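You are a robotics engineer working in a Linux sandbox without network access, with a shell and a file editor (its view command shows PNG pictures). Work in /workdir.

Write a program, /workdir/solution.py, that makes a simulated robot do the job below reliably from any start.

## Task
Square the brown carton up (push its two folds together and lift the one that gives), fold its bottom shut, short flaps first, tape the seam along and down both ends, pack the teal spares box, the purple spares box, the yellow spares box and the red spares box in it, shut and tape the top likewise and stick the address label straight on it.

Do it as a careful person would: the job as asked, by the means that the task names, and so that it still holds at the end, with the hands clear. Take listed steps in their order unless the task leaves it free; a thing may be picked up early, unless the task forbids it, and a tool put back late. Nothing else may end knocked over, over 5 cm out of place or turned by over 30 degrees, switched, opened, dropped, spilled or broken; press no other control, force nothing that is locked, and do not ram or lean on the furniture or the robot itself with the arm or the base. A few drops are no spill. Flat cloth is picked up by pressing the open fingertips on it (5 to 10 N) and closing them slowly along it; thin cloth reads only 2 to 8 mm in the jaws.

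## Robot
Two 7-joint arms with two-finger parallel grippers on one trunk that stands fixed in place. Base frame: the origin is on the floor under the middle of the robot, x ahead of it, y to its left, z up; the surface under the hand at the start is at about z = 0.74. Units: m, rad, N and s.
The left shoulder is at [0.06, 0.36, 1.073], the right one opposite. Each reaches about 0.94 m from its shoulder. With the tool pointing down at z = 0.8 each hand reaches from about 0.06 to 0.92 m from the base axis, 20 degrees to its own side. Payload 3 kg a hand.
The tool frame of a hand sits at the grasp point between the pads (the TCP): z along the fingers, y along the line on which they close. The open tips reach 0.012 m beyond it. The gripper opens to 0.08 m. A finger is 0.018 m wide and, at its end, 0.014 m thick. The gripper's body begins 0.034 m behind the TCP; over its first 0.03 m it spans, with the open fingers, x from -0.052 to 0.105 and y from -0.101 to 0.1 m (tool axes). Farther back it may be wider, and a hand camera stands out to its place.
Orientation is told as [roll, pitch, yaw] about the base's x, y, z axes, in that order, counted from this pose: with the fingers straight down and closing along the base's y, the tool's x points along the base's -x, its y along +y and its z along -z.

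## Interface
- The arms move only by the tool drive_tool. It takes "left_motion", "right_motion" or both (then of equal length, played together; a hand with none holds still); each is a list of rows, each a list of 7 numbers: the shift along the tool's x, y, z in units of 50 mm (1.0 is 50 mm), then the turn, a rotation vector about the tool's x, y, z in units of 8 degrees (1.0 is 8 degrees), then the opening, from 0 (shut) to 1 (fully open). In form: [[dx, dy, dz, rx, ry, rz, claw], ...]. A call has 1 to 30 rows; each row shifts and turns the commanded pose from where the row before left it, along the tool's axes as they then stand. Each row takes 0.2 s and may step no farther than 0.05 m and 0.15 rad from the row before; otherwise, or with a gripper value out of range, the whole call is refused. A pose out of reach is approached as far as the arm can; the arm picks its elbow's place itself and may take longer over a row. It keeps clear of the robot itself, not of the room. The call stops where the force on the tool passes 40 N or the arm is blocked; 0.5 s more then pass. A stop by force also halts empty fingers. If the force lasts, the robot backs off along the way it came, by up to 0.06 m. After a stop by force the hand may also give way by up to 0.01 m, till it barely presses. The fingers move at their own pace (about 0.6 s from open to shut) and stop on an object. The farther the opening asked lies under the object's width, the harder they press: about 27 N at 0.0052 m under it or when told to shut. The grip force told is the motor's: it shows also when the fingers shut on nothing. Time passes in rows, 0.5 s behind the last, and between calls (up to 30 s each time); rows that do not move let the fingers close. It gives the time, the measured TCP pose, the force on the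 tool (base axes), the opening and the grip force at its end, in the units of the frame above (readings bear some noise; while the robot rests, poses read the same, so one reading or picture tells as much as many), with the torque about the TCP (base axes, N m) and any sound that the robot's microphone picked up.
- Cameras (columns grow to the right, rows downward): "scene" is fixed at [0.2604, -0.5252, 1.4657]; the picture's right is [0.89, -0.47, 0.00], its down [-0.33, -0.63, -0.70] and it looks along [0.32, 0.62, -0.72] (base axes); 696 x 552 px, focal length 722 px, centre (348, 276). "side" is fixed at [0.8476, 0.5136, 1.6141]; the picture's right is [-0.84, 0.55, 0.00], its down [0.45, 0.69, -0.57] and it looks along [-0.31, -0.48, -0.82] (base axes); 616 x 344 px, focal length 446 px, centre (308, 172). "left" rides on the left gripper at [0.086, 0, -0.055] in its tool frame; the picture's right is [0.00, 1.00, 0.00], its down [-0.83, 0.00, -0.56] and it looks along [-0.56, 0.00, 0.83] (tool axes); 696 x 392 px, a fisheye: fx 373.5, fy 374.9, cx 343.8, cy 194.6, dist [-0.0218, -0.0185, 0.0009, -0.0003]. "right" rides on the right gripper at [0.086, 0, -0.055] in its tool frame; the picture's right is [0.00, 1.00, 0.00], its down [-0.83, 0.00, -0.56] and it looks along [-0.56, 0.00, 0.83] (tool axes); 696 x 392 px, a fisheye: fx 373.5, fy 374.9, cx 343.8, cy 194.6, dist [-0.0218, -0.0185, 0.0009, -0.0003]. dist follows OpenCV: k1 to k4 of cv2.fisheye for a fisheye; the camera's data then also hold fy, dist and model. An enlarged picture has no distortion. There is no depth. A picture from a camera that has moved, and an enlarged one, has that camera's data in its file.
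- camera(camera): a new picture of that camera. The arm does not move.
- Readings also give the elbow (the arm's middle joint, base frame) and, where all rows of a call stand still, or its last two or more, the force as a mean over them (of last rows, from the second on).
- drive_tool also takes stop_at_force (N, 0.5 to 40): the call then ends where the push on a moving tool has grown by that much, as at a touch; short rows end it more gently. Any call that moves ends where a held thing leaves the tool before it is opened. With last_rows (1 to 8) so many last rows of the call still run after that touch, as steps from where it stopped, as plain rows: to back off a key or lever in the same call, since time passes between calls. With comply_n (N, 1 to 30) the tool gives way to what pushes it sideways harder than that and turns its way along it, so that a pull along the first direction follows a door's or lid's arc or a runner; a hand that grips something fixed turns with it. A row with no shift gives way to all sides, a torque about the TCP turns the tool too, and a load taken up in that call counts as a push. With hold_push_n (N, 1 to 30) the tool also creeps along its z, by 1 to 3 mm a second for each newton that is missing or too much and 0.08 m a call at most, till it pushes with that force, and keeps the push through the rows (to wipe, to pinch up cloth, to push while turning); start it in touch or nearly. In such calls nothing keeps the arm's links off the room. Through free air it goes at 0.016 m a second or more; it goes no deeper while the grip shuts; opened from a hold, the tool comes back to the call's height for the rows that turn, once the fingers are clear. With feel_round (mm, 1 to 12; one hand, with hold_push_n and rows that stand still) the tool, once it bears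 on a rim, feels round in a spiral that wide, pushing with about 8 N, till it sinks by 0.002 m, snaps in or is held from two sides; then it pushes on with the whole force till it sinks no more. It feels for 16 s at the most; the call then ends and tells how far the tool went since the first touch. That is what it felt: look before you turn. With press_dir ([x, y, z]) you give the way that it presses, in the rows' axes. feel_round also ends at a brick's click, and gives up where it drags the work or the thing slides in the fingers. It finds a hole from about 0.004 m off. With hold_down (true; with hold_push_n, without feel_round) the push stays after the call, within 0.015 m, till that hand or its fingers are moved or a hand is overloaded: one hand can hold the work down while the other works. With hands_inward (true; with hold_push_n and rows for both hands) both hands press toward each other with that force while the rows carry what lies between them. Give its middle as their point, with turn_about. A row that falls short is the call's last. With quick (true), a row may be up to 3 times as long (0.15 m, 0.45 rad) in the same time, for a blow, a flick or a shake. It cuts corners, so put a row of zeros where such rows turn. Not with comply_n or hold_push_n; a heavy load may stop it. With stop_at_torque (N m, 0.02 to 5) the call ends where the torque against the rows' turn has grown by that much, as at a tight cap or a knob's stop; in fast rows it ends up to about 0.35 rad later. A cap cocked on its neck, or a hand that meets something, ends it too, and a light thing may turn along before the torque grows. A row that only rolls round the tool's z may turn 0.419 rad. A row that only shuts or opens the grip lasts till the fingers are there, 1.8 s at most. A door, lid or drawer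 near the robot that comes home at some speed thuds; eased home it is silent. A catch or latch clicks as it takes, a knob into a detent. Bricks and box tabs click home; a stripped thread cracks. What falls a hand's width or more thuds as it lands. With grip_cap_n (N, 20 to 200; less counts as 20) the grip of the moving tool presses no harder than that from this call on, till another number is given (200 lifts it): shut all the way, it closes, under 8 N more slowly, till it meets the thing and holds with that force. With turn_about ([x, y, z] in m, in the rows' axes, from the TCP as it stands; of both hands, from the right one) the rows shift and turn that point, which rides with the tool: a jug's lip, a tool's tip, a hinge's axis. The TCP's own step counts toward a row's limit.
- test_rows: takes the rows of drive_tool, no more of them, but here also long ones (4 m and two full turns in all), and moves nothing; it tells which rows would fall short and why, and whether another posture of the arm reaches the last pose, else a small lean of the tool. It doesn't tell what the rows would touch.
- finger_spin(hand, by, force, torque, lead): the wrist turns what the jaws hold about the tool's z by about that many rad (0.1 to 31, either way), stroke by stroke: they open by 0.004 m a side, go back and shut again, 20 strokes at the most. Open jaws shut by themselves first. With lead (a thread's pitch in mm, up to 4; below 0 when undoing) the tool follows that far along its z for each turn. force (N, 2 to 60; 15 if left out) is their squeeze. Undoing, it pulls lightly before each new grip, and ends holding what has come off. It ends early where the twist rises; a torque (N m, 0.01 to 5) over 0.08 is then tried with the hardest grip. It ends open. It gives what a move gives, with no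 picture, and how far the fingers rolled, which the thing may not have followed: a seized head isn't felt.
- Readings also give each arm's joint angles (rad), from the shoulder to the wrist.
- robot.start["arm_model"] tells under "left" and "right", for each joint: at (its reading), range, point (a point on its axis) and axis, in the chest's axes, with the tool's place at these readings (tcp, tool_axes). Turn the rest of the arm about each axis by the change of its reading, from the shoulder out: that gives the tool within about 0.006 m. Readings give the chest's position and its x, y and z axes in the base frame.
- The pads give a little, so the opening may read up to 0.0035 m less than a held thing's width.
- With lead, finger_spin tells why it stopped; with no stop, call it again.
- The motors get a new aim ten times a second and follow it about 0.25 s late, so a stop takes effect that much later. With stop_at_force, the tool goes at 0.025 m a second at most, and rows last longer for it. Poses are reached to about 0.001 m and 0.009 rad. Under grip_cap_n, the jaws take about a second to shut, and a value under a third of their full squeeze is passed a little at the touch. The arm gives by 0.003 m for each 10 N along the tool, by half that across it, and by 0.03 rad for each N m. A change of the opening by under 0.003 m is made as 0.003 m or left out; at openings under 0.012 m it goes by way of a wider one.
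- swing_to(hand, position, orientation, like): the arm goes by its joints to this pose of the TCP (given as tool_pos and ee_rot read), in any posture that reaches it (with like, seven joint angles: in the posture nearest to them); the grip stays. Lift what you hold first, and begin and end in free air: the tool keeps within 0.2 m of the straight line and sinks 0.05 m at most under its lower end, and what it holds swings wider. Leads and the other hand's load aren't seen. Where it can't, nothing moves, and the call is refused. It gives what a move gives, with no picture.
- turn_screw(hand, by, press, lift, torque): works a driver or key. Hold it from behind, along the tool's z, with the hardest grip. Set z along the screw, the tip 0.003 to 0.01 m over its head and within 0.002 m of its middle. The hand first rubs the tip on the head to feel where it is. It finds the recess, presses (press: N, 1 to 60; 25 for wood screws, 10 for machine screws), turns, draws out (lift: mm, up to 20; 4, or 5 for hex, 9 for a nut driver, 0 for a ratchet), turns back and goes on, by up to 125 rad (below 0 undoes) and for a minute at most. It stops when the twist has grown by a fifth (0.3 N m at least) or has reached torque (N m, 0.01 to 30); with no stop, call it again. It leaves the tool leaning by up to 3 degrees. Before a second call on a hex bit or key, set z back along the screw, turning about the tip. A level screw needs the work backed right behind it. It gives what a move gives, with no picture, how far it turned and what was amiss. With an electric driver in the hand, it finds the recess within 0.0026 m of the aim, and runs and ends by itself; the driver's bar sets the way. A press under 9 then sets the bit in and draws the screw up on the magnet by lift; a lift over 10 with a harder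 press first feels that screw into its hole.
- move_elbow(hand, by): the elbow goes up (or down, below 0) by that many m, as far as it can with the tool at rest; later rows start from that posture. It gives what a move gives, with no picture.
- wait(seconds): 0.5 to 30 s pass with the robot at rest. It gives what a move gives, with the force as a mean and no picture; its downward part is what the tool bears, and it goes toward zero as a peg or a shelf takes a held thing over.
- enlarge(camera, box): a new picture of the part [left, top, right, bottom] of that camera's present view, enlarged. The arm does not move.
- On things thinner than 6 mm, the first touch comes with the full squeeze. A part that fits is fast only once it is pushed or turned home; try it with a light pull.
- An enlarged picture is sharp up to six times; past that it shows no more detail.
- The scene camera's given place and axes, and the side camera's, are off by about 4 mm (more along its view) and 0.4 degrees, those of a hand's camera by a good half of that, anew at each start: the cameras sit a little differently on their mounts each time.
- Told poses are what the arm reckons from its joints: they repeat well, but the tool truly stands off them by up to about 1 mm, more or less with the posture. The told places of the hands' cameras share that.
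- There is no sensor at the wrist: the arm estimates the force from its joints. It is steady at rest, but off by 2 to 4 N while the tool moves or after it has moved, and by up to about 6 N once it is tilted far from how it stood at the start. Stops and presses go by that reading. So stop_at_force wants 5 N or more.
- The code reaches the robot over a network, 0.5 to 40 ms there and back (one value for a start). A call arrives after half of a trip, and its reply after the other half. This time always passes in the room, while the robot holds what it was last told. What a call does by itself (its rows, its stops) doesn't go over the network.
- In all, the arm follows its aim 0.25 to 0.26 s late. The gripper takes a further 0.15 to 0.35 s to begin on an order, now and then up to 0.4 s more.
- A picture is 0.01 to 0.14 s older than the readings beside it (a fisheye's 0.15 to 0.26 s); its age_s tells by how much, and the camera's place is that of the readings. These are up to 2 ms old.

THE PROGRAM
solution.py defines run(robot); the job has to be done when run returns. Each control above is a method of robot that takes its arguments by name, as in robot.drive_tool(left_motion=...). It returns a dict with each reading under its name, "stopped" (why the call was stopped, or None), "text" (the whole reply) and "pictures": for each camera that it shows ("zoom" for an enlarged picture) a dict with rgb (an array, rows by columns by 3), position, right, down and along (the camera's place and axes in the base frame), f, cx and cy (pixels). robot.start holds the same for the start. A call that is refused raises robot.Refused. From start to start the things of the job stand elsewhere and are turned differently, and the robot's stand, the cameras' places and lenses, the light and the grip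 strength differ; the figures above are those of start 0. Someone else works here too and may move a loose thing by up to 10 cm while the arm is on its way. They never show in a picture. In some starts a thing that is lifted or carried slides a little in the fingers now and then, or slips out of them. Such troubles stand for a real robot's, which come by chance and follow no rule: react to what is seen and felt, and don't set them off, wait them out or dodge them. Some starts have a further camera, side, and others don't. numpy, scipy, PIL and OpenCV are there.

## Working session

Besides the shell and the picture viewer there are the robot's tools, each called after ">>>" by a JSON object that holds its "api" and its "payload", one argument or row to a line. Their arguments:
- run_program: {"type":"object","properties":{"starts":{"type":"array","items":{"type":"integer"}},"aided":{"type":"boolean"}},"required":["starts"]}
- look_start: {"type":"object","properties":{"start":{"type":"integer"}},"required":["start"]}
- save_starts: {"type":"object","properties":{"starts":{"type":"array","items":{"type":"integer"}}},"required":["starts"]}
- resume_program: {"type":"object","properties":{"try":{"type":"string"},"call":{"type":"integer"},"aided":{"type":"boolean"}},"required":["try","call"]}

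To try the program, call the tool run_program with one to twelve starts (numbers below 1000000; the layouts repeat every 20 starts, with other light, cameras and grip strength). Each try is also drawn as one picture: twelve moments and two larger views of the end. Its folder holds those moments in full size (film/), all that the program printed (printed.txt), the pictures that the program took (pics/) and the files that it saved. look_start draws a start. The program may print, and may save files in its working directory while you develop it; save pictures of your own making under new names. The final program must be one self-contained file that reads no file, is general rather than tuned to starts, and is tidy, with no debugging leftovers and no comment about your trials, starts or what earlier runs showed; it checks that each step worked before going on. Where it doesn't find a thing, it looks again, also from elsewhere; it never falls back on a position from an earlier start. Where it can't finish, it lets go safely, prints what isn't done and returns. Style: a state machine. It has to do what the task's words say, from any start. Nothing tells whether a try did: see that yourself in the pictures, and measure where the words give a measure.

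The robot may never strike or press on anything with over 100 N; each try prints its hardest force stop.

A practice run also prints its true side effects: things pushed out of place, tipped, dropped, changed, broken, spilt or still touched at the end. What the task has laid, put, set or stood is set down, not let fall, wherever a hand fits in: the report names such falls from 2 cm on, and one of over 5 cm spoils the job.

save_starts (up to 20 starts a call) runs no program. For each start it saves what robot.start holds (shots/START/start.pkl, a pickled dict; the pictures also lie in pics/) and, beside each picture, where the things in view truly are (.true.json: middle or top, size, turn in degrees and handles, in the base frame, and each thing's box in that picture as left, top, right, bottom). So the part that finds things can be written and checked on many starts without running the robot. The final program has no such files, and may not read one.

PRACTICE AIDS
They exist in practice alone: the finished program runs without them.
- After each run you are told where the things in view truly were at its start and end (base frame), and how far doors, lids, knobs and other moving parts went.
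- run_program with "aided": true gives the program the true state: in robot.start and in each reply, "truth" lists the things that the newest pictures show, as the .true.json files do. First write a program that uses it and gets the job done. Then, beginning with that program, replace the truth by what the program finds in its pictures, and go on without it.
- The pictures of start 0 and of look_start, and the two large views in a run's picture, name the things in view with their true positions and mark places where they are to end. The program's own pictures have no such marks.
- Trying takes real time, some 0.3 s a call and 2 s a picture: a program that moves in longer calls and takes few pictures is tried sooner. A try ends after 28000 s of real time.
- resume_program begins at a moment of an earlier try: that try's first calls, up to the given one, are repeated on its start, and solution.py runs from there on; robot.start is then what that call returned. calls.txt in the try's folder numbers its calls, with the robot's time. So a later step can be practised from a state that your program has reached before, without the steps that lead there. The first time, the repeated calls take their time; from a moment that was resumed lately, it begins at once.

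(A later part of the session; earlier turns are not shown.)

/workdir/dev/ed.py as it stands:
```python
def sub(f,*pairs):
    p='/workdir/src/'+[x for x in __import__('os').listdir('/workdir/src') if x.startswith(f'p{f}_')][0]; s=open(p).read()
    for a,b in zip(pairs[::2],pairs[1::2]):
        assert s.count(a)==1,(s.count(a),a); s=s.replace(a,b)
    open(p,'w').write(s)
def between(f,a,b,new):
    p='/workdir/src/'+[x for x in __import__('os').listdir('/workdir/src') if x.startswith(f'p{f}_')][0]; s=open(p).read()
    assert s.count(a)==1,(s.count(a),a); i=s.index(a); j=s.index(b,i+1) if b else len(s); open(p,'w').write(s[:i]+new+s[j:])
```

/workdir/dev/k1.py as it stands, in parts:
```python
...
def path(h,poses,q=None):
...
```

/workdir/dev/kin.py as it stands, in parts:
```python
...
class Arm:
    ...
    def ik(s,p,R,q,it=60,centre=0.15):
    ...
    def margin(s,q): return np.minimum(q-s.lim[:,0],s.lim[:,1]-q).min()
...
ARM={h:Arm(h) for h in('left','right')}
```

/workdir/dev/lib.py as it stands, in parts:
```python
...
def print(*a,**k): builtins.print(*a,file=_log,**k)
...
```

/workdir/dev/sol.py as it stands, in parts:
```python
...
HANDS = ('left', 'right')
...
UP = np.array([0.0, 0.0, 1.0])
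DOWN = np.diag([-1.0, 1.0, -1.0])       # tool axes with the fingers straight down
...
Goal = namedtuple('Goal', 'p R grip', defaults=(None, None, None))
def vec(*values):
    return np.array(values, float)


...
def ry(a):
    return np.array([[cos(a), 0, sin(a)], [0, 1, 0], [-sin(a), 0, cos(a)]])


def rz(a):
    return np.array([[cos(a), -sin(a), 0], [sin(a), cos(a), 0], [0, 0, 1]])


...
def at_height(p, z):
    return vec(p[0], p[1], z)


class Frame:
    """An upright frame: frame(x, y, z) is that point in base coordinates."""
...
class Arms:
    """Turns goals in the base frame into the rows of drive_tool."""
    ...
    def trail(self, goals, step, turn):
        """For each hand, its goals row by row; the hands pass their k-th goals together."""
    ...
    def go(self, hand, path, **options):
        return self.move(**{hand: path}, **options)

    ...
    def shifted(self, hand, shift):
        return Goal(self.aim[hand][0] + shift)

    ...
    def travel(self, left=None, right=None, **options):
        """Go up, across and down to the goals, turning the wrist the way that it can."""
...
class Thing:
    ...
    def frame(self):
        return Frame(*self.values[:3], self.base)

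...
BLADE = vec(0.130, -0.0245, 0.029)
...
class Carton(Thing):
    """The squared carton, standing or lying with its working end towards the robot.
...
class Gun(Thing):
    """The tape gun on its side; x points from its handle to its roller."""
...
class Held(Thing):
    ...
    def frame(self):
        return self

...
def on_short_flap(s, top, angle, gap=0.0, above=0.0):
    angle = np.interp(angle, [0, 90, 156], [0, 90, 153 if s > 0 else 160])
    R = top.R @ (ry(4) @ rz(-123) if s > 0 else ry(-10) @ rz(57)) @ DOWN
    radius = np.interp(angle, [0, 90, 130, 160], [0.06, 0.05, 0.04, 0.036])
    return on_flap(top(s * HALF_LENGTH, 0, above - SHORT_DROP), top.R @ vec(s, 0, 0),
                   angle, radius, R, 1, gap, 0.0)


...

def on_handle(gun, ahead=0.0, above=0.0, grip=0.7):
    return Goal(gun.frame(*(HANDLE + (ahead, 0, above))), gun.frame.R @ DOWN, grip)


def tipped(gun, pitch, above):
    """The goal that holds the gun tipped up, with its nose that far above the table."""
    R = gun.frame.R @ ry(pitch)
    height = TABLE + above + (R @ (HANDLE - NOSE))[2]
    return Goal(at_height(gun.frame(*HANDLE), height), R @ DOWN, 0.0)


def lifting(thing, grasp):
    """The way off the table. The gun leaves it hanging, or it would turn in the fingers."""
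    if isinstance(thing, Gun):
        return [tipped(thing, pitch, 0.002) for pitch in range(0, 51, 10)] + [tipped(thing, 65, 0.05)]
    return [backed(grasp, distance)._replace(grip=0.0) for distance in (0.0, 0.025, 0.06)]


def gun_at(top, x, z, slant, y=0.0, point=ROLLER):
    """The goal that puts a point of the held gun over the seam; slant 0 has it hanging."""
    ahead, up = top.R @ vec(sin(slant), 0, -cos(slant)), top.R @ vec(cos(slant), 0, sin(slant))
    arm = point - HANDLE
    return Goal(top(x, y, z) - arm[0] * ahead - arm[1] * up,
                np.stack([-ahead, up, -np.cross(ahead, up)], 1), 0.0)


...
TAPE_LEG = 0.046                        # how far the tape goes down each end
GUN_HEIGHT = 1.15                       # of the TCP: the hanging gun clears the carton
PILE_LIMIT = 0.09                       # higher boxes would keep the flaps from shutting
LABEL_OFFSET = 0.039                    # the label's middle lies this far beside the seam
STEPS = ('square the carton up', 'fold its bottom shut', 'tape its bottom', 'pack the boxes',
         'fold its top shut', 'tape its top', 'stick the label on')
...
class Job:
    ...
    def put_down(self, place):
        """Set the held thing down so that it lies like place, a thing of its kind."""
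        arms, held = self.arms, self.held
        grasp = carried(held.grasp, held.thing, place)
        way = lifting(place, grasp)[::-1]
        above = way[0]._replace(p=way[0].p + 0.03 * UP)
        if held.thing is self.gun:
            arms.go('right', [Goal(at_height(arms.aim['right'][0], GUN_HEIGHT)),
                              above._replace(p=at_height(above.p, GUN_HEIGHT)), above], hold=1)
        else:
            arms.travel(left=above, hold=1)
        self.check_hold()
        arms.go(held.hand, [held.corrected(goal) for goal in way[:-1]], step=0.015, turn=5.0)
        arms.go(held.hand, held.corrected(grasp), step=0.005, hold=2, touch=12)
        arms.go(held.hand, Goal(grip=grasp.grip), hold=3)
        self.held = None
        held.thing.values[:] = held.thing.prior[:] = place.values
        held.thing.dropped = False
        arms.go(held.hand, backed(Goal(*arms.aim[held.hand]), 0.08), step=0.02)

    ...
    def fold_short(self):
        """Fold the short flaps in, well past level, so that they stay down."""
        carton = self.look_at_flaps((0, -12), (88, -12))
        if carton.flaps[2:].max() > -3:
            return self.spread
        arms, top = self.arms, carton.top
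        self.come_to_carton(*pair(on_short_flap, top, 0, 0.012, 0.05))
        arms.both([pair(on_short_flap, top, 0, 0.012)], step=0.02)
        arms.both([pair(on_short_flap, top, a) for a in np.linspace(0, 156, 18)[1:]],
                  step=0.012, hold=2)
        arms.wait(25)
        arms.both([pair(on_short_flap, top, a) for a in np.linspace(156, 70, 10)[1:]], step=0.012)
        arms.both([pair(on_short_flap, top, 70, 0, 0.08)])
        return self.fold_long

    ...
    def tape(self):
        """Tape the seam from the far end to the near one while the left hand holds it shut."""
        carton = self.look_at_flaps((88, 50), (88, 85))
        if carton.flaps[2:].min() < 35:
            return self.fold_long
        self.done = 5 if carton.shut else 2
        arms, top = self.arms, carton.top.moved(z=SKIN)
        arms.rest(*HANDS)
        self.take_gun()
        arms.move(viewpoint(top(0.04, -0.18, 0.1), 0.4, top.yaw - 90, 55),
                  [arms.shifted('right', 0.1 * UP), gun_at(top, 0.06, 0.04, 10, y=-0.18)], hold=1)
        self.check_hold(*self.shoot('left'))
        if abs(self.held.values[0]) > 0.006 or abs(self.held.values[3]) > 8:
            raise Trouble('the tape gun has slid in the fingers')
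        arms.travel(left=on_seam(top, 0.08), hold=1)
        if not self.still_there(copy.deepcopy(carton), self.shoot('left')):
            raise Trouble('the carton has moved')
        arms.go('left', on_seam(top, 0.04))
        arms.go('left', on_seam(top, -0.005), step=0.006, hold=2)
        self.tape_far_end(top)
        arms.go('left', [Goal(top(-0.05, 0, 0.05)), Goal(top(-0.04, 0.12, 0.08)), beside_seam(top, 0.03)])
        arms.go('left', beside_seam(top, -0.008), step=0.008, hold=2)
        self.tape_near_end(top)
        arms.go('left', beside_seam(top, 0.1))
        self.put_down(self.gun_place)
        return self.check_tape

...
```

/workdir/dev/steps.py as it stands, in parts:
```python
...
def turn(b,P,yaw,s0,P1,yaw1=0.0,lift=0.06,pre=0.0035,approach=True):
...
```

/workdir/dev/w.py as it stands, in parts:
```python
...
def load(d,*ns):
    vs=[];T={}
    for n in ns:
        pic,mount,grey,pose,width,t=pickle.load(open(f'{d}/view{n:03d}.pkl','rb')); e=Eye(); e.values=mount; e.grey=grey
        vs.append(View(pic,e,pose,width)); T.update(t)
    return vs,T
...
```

```bash
cd /workdir; dev/T 87 3 140 146 q; dev/T 87 3 171 171 q; dev/T 87 3 227 227 q; grep -h "out of reach" runs/087_start3/log.txt | head -2 | cut -c1-330; grep -h "tape:15\|pick_up:12" runs/079_start3/trace.txt | sed -E 's/F\[[^]]*\] T\[[^]]*\] //g; s/ 0\./ ./g' | sed -n 1,14p | cut -c1-220; sed -n 1,40p dev/kin.py
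```

```text
140 pick_up:1304 R[.584 -.46 .77] w.0221 g44.8 q[-.2 .5 -.0 2.2 .0 .4 -.4] el[.29 -.4 1.31]  
142 pick_up:1310 R[.585 -.46 .967] w.022 g44.5 q[.0 .8 -.1 1.2 -.2 2.2 -.3] el[.35 -.37 1.22]  
143 tape:1642 L[.545 -.035 1.239] w.0797 g.1 q[.5 -.0 .1 1.8 .2 1.0 -.5] el[.11 .32 1.39] R[.601 -.42 1.074] w.022 g44.7 q[-.0 1.1 -.2 .5 -.0 2.7 -.3] el[.38 -.38 1.15]  
144 let_go:1197 L[.545 .0 1.226] w.0797 g.0 q[.5 -.1 .1 1.9 .2 1.0 -.4] el[.1 .33 1.4] R[.582 -.459 1.071] w.022 g44.7 q[.0 .8 -.1 1.1 -.3 2.4 -.4] el[.34 -.36 1.25]  
145 let_go:1200 L[.54 .009 1.249] w.0797 g.1 q[.5 -.1 .1 1.9 .2 1.0 -.4] el[.09 .33 1.4]  
146 put_down:1334 R[.576 -.46 1.001] w.022 g44.7 q[.0 .8 -.2 1.2 -.2 2.2 -.4] el[.34 -.36 1.24]  
171 tape:1642 L[.546 -.033 1.242] w.0797 g.0 q[.5 -.0 .1 1.8 .2 1.0 -.5] el[.11 .32 1.39] R[.602 -.417 1.08] w.022 g45.4 q[-.0 1.1 -.2 .5 -.0 2.8 -.2] el[.38 -.38 1.15]  stopped in row 14 (right hand)
227 tape:1642 L[.545 -.033 1.24] w.0797 g.0 q[.5 -.0 .2 1.8 .2 1.0 -.5] el[.11 .32 1.39] R[.601 -.411 1.077] w.022 g44.7 q[-.0 1.1 -.2 .5 .0 2.7 -.2] el[.38 -.38 1.16]  stopped in row 14 (right hand):
    143 tape:1642 drive_tool   ['right hand out of reach, approached as far as the arm can: row 12 (row 12: the arm is stretched; short by 0.005 m and 0.017 rad)']
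!! tape: a pose was out of reach
185 450s check_tape:1507>look:1072 L[0.669 .022 1.102] w0.0797 q[0.4 .5 .1 1.3 .0 1.4 -1.6] el[0.26 .27 1.32] R[0.406 -0.208 1.104] w0.0799 q[0.1 -0.6 .2 2.6 .2 1.1 -0.8] el[-0.06 -0.36 1.38]  
439 990s check_tape:1507>look:1072 L[0.667 .02 1.026] w0.0799 q[0.4 .5 .1 1.5 .0 1.2 -1.6] el[0.27 .27 1.31] R[0.408 -0.216 1.024] w0.0799 q[0.2 -0.5 .2 2.7 .2 .9 -0.8] el[-0.03 -0.36 1.39]  
import numpy as np, pickle
from scipy.spatial.transform import Rotation as Rot
_s=pickle.load(open('/workdir/shots/19/start.pkl','rb'))
def _rot(a,t):
    K=np.array([[0,-a[2],a[1]],[a[2],0,-a[0]],[-a[1],a[0],0]]); return np.eye(3)+np.sin(t)*K+(1-np.cos(t))*K@K
class Arm:
    def __init__(s,h,start=_s):
        m=start['arm_model'][h]; s.q0=np.array(m['at']); s.lim=np.array(m['range']); o=np.array(start['chest position'])
        s.P=np.array(m['point'])+o; s.A=np.array(m['axis']); s.A/=np.linalg.norm(s.A,axis=1,keepdims=True)
        s.t=np.array(m['tcp'])+o; s.R=np.array(m['tool_axes']).T; u,_,v=np.linalg.svd(s.R); s.R=u@v
    def fk(s,q):
        R=np.eye(3); t=np.zeros(3); P=[];Ax=[]
        for i in range(7):
            P.append(R@s.P[i]+t); Ax.append(R@s.A[i])
            Q=_rot(s.A[i],q[i]-s.q0[i]); t=t+R@(s.P[i]-Q@s.P[i]); R=R@Q
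        return R@s.t+t,R@s.R,np.array(P),np.array(Ax)
    def ik(s,p,R,q,it=60,centre=0.15):
        q=np.array(q,float); mid=s.lim.mean(1); hw=(s.lim[:,1]-s.lim[:,0])/2
        for k in range(it):
            t,Q,P,Ax=s.fk(q); e=np.r_[p-t,0.3*Rot.from_matrix(R@Q.T).as_rotvec()]
            J=np.vstack([np.cross(Ax,t-P).T,0.3*Ax.T]); Ji=J.T@np.linalg.inv(J@J.T+1e-4*np.eye(6))
            x=(q-mid)/hw; g=-centre*x**5*(k<it-8)
            dq=Ji@e+(np.eye(7)-Ji@J)@g; n=np.abs(dq).max()
            q=np.clip(q+dq*min(1,0.3/max(n,1e-9)),s.lim[:,0],s.lim[:,1])
            if n<1e-4: break
        return q,np.linalg.norm(e)
    def margin(s,q): return np.minimum(q-s.lim[:,0],s.lim[:,1]-q).min()
    def sols(s,p,R,n=30,seed=0):
        rng=np.random.default_rng(seed); out=[]
        for _ in range(n):
            q,e=s.ik(np.array(p,float),R,rng.uniform(s.lim[:,0],s.lim[:,1])*[.6,.5,.6,1,1,1,1],it=120)
            if e<2e-3 and all(np.abs(q-o).max()>0.8 for o in out): out.append(q)
        return sorted(out,key=lambda q:-s.margin(q))
ARM={h:Arm(h) for h in('left','right')}
```

```bash
cd /workdir; python3 - <<'E'
import sys; sys.path.insert(0,'dev')
from ed import *
sub(4,"    angle = np.interp(angle, [0, 90, 156], [0, 90, 153 if s > 0 else 160])\n","",
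"def gun_at(top,",'''def gun_aloft(gun):
    """Between the gun's place and the carton: high, and near enough for the wrist to turn."""
    return Goal(vec(0.52, gun.values[1], GUN_HEIGHT), rz(-25) @ ry(75) @ DOWN, 0.0)


def gun_at(top,''',
"def on_handle(gun,","GUN_HEIGHT = 1.15                       # of the TCP: the hanging gun clears the carton\n\n\ndef on_handle(gun,")
sub(5,"GUN_HEIGHT = 1.15                       # of the TCP: the hanging gun clears the carton\n","",
"np.linspace(0, 156, 18)","np.linspace(0, 159, 18)","np.linspace(156, 70, 10)","np.linspace(159, 70, 10)",
'''        if held.thing is self.gun:
            arms.go('right', [Goal(at_height(arms.aim['right'][0], GUN_HEIGHT)),
                              above._replace(p=at_height(above.p, GUN_HEIGHT)), above], hold=1)
        else:
            arms.travel(left=above, hold=1)
''','''        here = arms.aim[held.hand][0]
        if held.thing is not self.gun:
            arms.travel(left=above, hold=1)
        elif np.hypot(*(here - above.p)[:2]) > 0.16:
            arms.go('right', [Goal(at_height(here, GUN_HEIGHT)), gun_aloft(place), above], hold=1)
        else:
            arms.go('right', above, hold=1)
''',"[arms.shifted('right', 0.1 * UP), gun_at(top, 0.06","[gun_aloft(self.gun), gun_at(top, 0.06")
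E
dev/S ""; cat > dev/k6.py <<'E'
from w import *
from kin import ARM
import json
A=ARM['right']; print(A.lim.T)
class R0:
    start={h+k:v for h in HANDS for k,v in (('_grip_width',.08),('_ee_rot',[0,0,0]),('_tool_pos',[.5,0,1]))}
def follow(goals,q):
    a=Arms(R0); a.aim['right']=goals[0][:2]; worst=(9,0); m=9
    for g in a.trail({'right':goals},.03,6)['right']:
        q,e=A.ik(g.p,g.R,q,it=25); worst=(min(worst[0],q[3]),max(worst[1],e)); m=min(m,A.margin(q))
    return q,'%.2f/%.2f/%.0f'%(worst[0],m,worst[1]*1e3)
for s in range(20):
    T={t['name']:t for f in glob.glob(f'/workdir/shots/{s}/pics/*.true.json') for t in json.load(open(f))}
    t=T['red tape gun']; g=Gun(*t['centre'][:2],t['yaw']); g.values[:2]=g.frame(.005)[:2]; out=[]
    for pl,shut in ((Frame(.535,-.09,31),False),(Frame(.535,-.09,27),True),(Frame(.484,-.17,28),False)):
        top=Carton(pl,False,shut).top; q=vec(-.2,.5,0,2.2,0,.4,-.4)
        lift=lifting(g,None); q,a=follow([on_handle(g),*lift],q)
        q,b=follow([lift[-1],gun_aloft(g),gun_at(top,.06,.04,10,y=-.18)],q)
        q,c=follow([gun_at(top,.06,.04,10,y=-.18),gun_at(top,.15,.03,0,y=-.05),gun_at(top,.15,-.03,5),gun_at(top,.115,-.046,5),gun_at(top,.115,.015,5),gun_at(top,-.108,.01,5),gun_at(top,-.108,.01,72),gun_at(top,-.122,-.046,72),gun_at(top,-.14,-.02,36,point=BLADE)],q)
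        e=gun_at(top,-.14,-.02,36,point=BLADE)
        q,d=follow([e,Goal(at_height(e.p,GUN_HEIGHT)),gun_aloft(g),lift[-1]._replace(p=lift[-1].p+.03*UP)],q)
        out+=[a,b,d]+([c] if s==0 else []) if not out or s==0 else [b,d]
    print(s,g.values.round(2),*out)
E
cd dev; time python3 k6.py
```

```text
[[-2.8623 -1.7279 -2.8623  0.1047 -2.8623 -0.576  -3.6477]
 [ 2.8623  1.7279  2.8623  3.0369  2.8623  3.1241  2.0769]]Traceback (most recent call last):
  File "/workdir/dev/k6.py", line 13, in <module>
    T={t['name']:t for f in glob.glob(f'/workdir/shots/{s}/pics/*.true.json') for t in json.load(open(f))}
       ~^^^^^^^^
TypeError: string indices must be integers, not 'str'

real	0m0.451s
user	0m0.606s
sys	0m0.040s
```

```bash
cd /workdir/dev; head -c 200 ../shots/0/pics/000_scene.true.json; echo; sed -i "s/for t in json.load(open(f))}/for t in next(v for v in json.load(open(f)).values() if isinstance(v,list))}/" k6.py; time python3 k6.py
```

```text
{"time_s": 0.0, "things": [{"name": "brown carton", "centre": [0.511, 0.056, 0.742], "size": [0.22, 0.101, 0.004], "yaw": -79.0, "tilt": 0, "foot_top_z": [0.74, 0.743]}, {"name": "teal spares box", "c
[[-2.8623 -1.7279 -2.8623  0.1047 -2.8623 -0.576  -3.6477]
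 [ 2.8623  1.7279  2.8623  3.0369  2.8623  3.1241  2.0769]]Traceback (most recent call last):
  File "/workdir/dev/k6.py", line 14, in <module>
    t=T['red tape gun']; g=Gun(*t['centre'][:2],t['yaw']); g.values[:2]=g.frame(.005)[:2]; out=[]
      ~^^^^^^^^^^^^^^^^
KeyError: 'red tape gun'

real	0m0.615s
user	0m0.511s
sys	0m0.049s
```

```bash
cd /workdir/dev; sed -i "s/    t=T\['red tape gun'\];/    if 'red tape gun' not in T: continue\n    t=T['red tape gun'];/" k6.py; time python3 k6.py
```

```text
[[-2.8623 -1.7279 -2.8623  0.1047 -2.8623 -0.576  -3.6477]
 [ 2.8623  1.7279  2.8623  3.0369  2.8623  3.1241  2.0769]]
2 [ 0.67 -0.43  6.  ] 0.29/0.19/15 0.29/0.19/16 0.33/0.22/18 0.29/0.19/16 0.32/0.21/18 0.29/0.19/16 0.33/0.22/18
15 [ 0.62 -0.39 -2.  ] 1.06/0.80/0 1.06/0.55/0 1.03/0.46/0 1.06/0.55/0 1.03/0.38/0 1.06/0.55/0 1.03/0.32/0
17 [ 0.71 -0.46  3.  ] 0.29/0.19/65 0.10/0.00/268 0.10/0.00/1405 0.10/0.00/234 0.10/0.00/1203 0.10/0.00/1640 0.10/0.00/1283
19 [ 0.61 -0.44 10.  ] 1.19/0.79/0 1.14/0.47/0 1.11/0.46/0 1.14/0.47/0 1.11/0.38/0 1.14/0.47/0 1.11/0.32/0
real	0m4.667s
user	0m4.764s
sys	0m0.054s
```

```bash
cd /workdir/dev; head -30 lay2.py | cut -c1-200; ls *.pkl *.json 2>/dev/null
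```

```text
from v1 import *
import os
def layout(k):
    T=truth(k); c=T['brown carton']; yaw=c['yaw']+90; P=vec(*c['centre'])+rz(yaw)@vec(0,-.08,0); flat=FlatCarton(P[0],P[1],yaw)
    boxes={}
    for n,s in BOX_SIZES.items():
        t=T.get(n+' spares box')
        if t: b=Box(n,s); b.values[:]=*t['centre'][:2],t['yaw']+90; boxes[n]=b
    t=T['address label']; lab=Label(*t['centre'][:2],t['yaw']+90)
    f=f'/workdir/dev/gun{k}.npy'
    if not os.path.exists(f):
        st=pickle.load(open(f'/workdir/shots/{k}/start.pkl','rb')); p=st['pictures']['right']; v=[View(p,Eye(),toolpose(p),.08)]
        g=Gun(); sc=g.search(v); fit([g],v); print('gun',k,round(sc,2),round(g.support,2),g.values); np.save(f,g.values)
    return flat,boxes,lab,Gun(*np.load(f))
if __name__=='__main__':
  for k in range(20):
    flat,boxes,lab,gun=layout(k); F=flat.frame
    sq=swept(squaring_approach(F)+squaring_arc(F,np.linspace(2,131,14))+squaring_lay_down(F)[::4]+squaring_release(F))
    ly=Carton(Frame(*F(0,0.002)[:2],F.yaw),True,False)
    s=f'{k:2d} sq: fe {clearance(sq,[lab])*1e3:4.0f} gun {clearance(sq,[gun])*1e3:4.0f} bx {[int(clearance(sq,[b])*1e3) for b in boxes.values()]}'
    for y in (-0.05,-0.09,-0.13):
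        W=Frame(.535,y,27); up=Carton(W,False,False); l2=Carton(Frame(.535,y,8),True,True); ur=Carton(W,False,True,0,-15)
        sw=[STAND_UP.sweep(ly,up),np.concatenate([LAY_DOWN.sweep(up,l2),SET_UPRIGHT.sweep(l2,ur)])]
        s+=f' | {y}: fe {[int(clearance(p,[lab])*1e3) for p in sw]} gun {[int(clearance(p,[gun])*1e3) for p in sw]} {int(clearance(hand_points([on_handle(gun)]),[up])*1e3)}'
    print(s.replace(', ',' '))
```

```bash
cd /workdir/dev; python3 - <<'E'
import numpy as np
for k in range(20): print(k,np.load(f'gun{k}.npy').round(2),end='; ')
E
grep -h -o "red tape gun middle [^;]*" -r ../runs/*/reply.txt 2>/dev/null | sort | uniq | head; ls ../runs/087_start3 | grep -v "pkl"
```

```text
0 [ 0.54 -0.32 22.75]; 1 [ 0.61 -0.42 12.43]; 2 [ 0.66 -0.43  6.17]; 3 [ 0.6  -0.45 10.17]; 4 [  0.62  -0.42 -12.35]; 5 [ 0.62 -0.47 74.96]; 6 [ 0.7  -0.46  4.73]; 7 [ 0.54 -0.42 17.24]; 8 [ 0.57 -0.31 17.73]; 9 [ 0.55 -0.46 13.41]; 10 [ 0.63 -0.48 -3.57]; 11 [ 0.62 -0.43 10.79]; 12 [ 0.55 -0.44 10.18]; 13 [ 0.55 -0.44 10.32]; 14 [ 0.6  -0.44 29.84]; 15 [ 0.62 -0.39 -0.45]; 16 [ 0.61 -0.36 17.64]; 17 [ 0.71 -0.46  2.95]; 18 [ 0.68 -0.43 -9.49]; 19 [ 0.6  -0.44 10.34]; calls.txt
film
film.png
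log.txt
pics
printed.txt
solution.py
trace.txt
```

```bash
cd /workdir; python3 - <<'E'
import sys; sys.path.insert(0,'dev')
from ed import *
between(4,"def tipped(gun","def lifting(",'''def tipped(gun, pitch, above):
    """The goal that holds the gun tipped up, with its nose that far above the table.

    The wrist swings outward as the gun tips, so a far gun is drawn nearer meanwhile.
    """
    R = gun.frame.R @ ry(pitch)
    nearer = max(gun.values[0] - 0.6, 0) * sin(pitch) / sin(65)
    height = TABLE + above + (R @ (HANDLE - NOSE))[2]
    return Goal(at_height(gun.frame(*(HANDLE - (nearer, 0, 0))), height), R @ DOWN, 0.0)


''')
s=open('dev/k6.py').read()
i=s.index("    T={t["); j=s.index("; g.values[:2]")
s=s[:i]+"    g=Gun(*np.load(f'gun{s}.npy')); g.values[2]=min(g.values[2],30)"+s[j:]
s=s.replace("if not out or s==0 else [b,d]","if not out or s==0 else []")
open('dev/k6.py','w').write(s)
E
dev/S ""; cd dev; python3 k6.py | tail -20
```

```text
0 [ 0.55 -0.32 22.75] 1.60/0.56/0 1.20/0.60/0 1.36/0.46/0 0.89/0.38/0 1.60/0.56/0 1.35/0.60/0 1.36/0.38/0 1.04/0.35/0 1.60/0.56/0 1.36/0.60/0 1.36/0.32/0 1.39/0.26/0
1 [ 0.62 -0.42 12.43] 1.27/0.81/0 1.18/0.49/0 1.17/0.46/0
2 [ 0.66 -0.43  6.17] 1.23/0.92/0 1.18/0.49/0 1.17/0.46/0
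3 [ 0.61 -0.44 10.17] 1.25/0.80/0 1.15/0.46/0 1.14/0.46/0
4 [  0.62  -0.42 -12.35] 1.24/0.80/0 1.19/0.51/0 1.22/0.46/0
5 [ 0.62 -0.47 30.  ] 1.42/0.89/0 1.09/0.41/0 1.07/0.46/0
6 [ 0.71 -0.46  4.73] 1.20/0.90/0 1.11/0.44/0 1.11/0.46/0
7 [ 0.55 -0.42 17.24] 1.60/0.59/0 1.18/0.49/0 1.26/0.46/0
8 [ 0.58 -0.31 17.73] 1.39/0.67/0 1.20/0.62/0 1.29/0.46/0
9 [ 0.55 -0.46 13.41] 1.57/0.62/0 1.12/0.44/0 1.18/0.46/0
10 [ 0.64 -0.48 -3.57] 1.16/0.87/0 1.09/0.43/0 1.11/0.45/0
11 [ 0.63 -0.43 10.79] 1.26/0.84/0 1.18/0.49/0 1.16/0.46/0
12 [ 0.56 -0.44 10.18] 1.53/0.62/0 1.15/0.47/0 1.21/0.46/0
13 [ 0.56 -0.44 10.32] 1.52/0.62/0 1.16/0.47/0 1.22/0.46/0
14 [ 0.61 -0.44 29.84] 1.42/0.81/0 1.15/0.46/0 1.13/0.46/0
15 [ 0.62 -0.39 -0.45] 1.24/0.79/0 1.20/0.54/0 1.21/0.46/0
16 [ 0.62 -0.36 17.64] 1.29/0.80/0 1.20/0.56/0 1.19/0.46/0
17 [ 0.71 -0.46  2.95] 1.20/0.90/0 1.12/0.45/0 1.13/0.46/0
18 [ 0.68 -0.43 -9.49] 1.23/0.88/0 1.18/0.50/0 1.20/0.46/0
19 [ 0.61 -0.44 10.34] 1.26/0.79/0 1.16/0.47/0 1.16/0.46/0
```

```bash
cd /workdir; dev/S ""; nproc
```

```text
2
```

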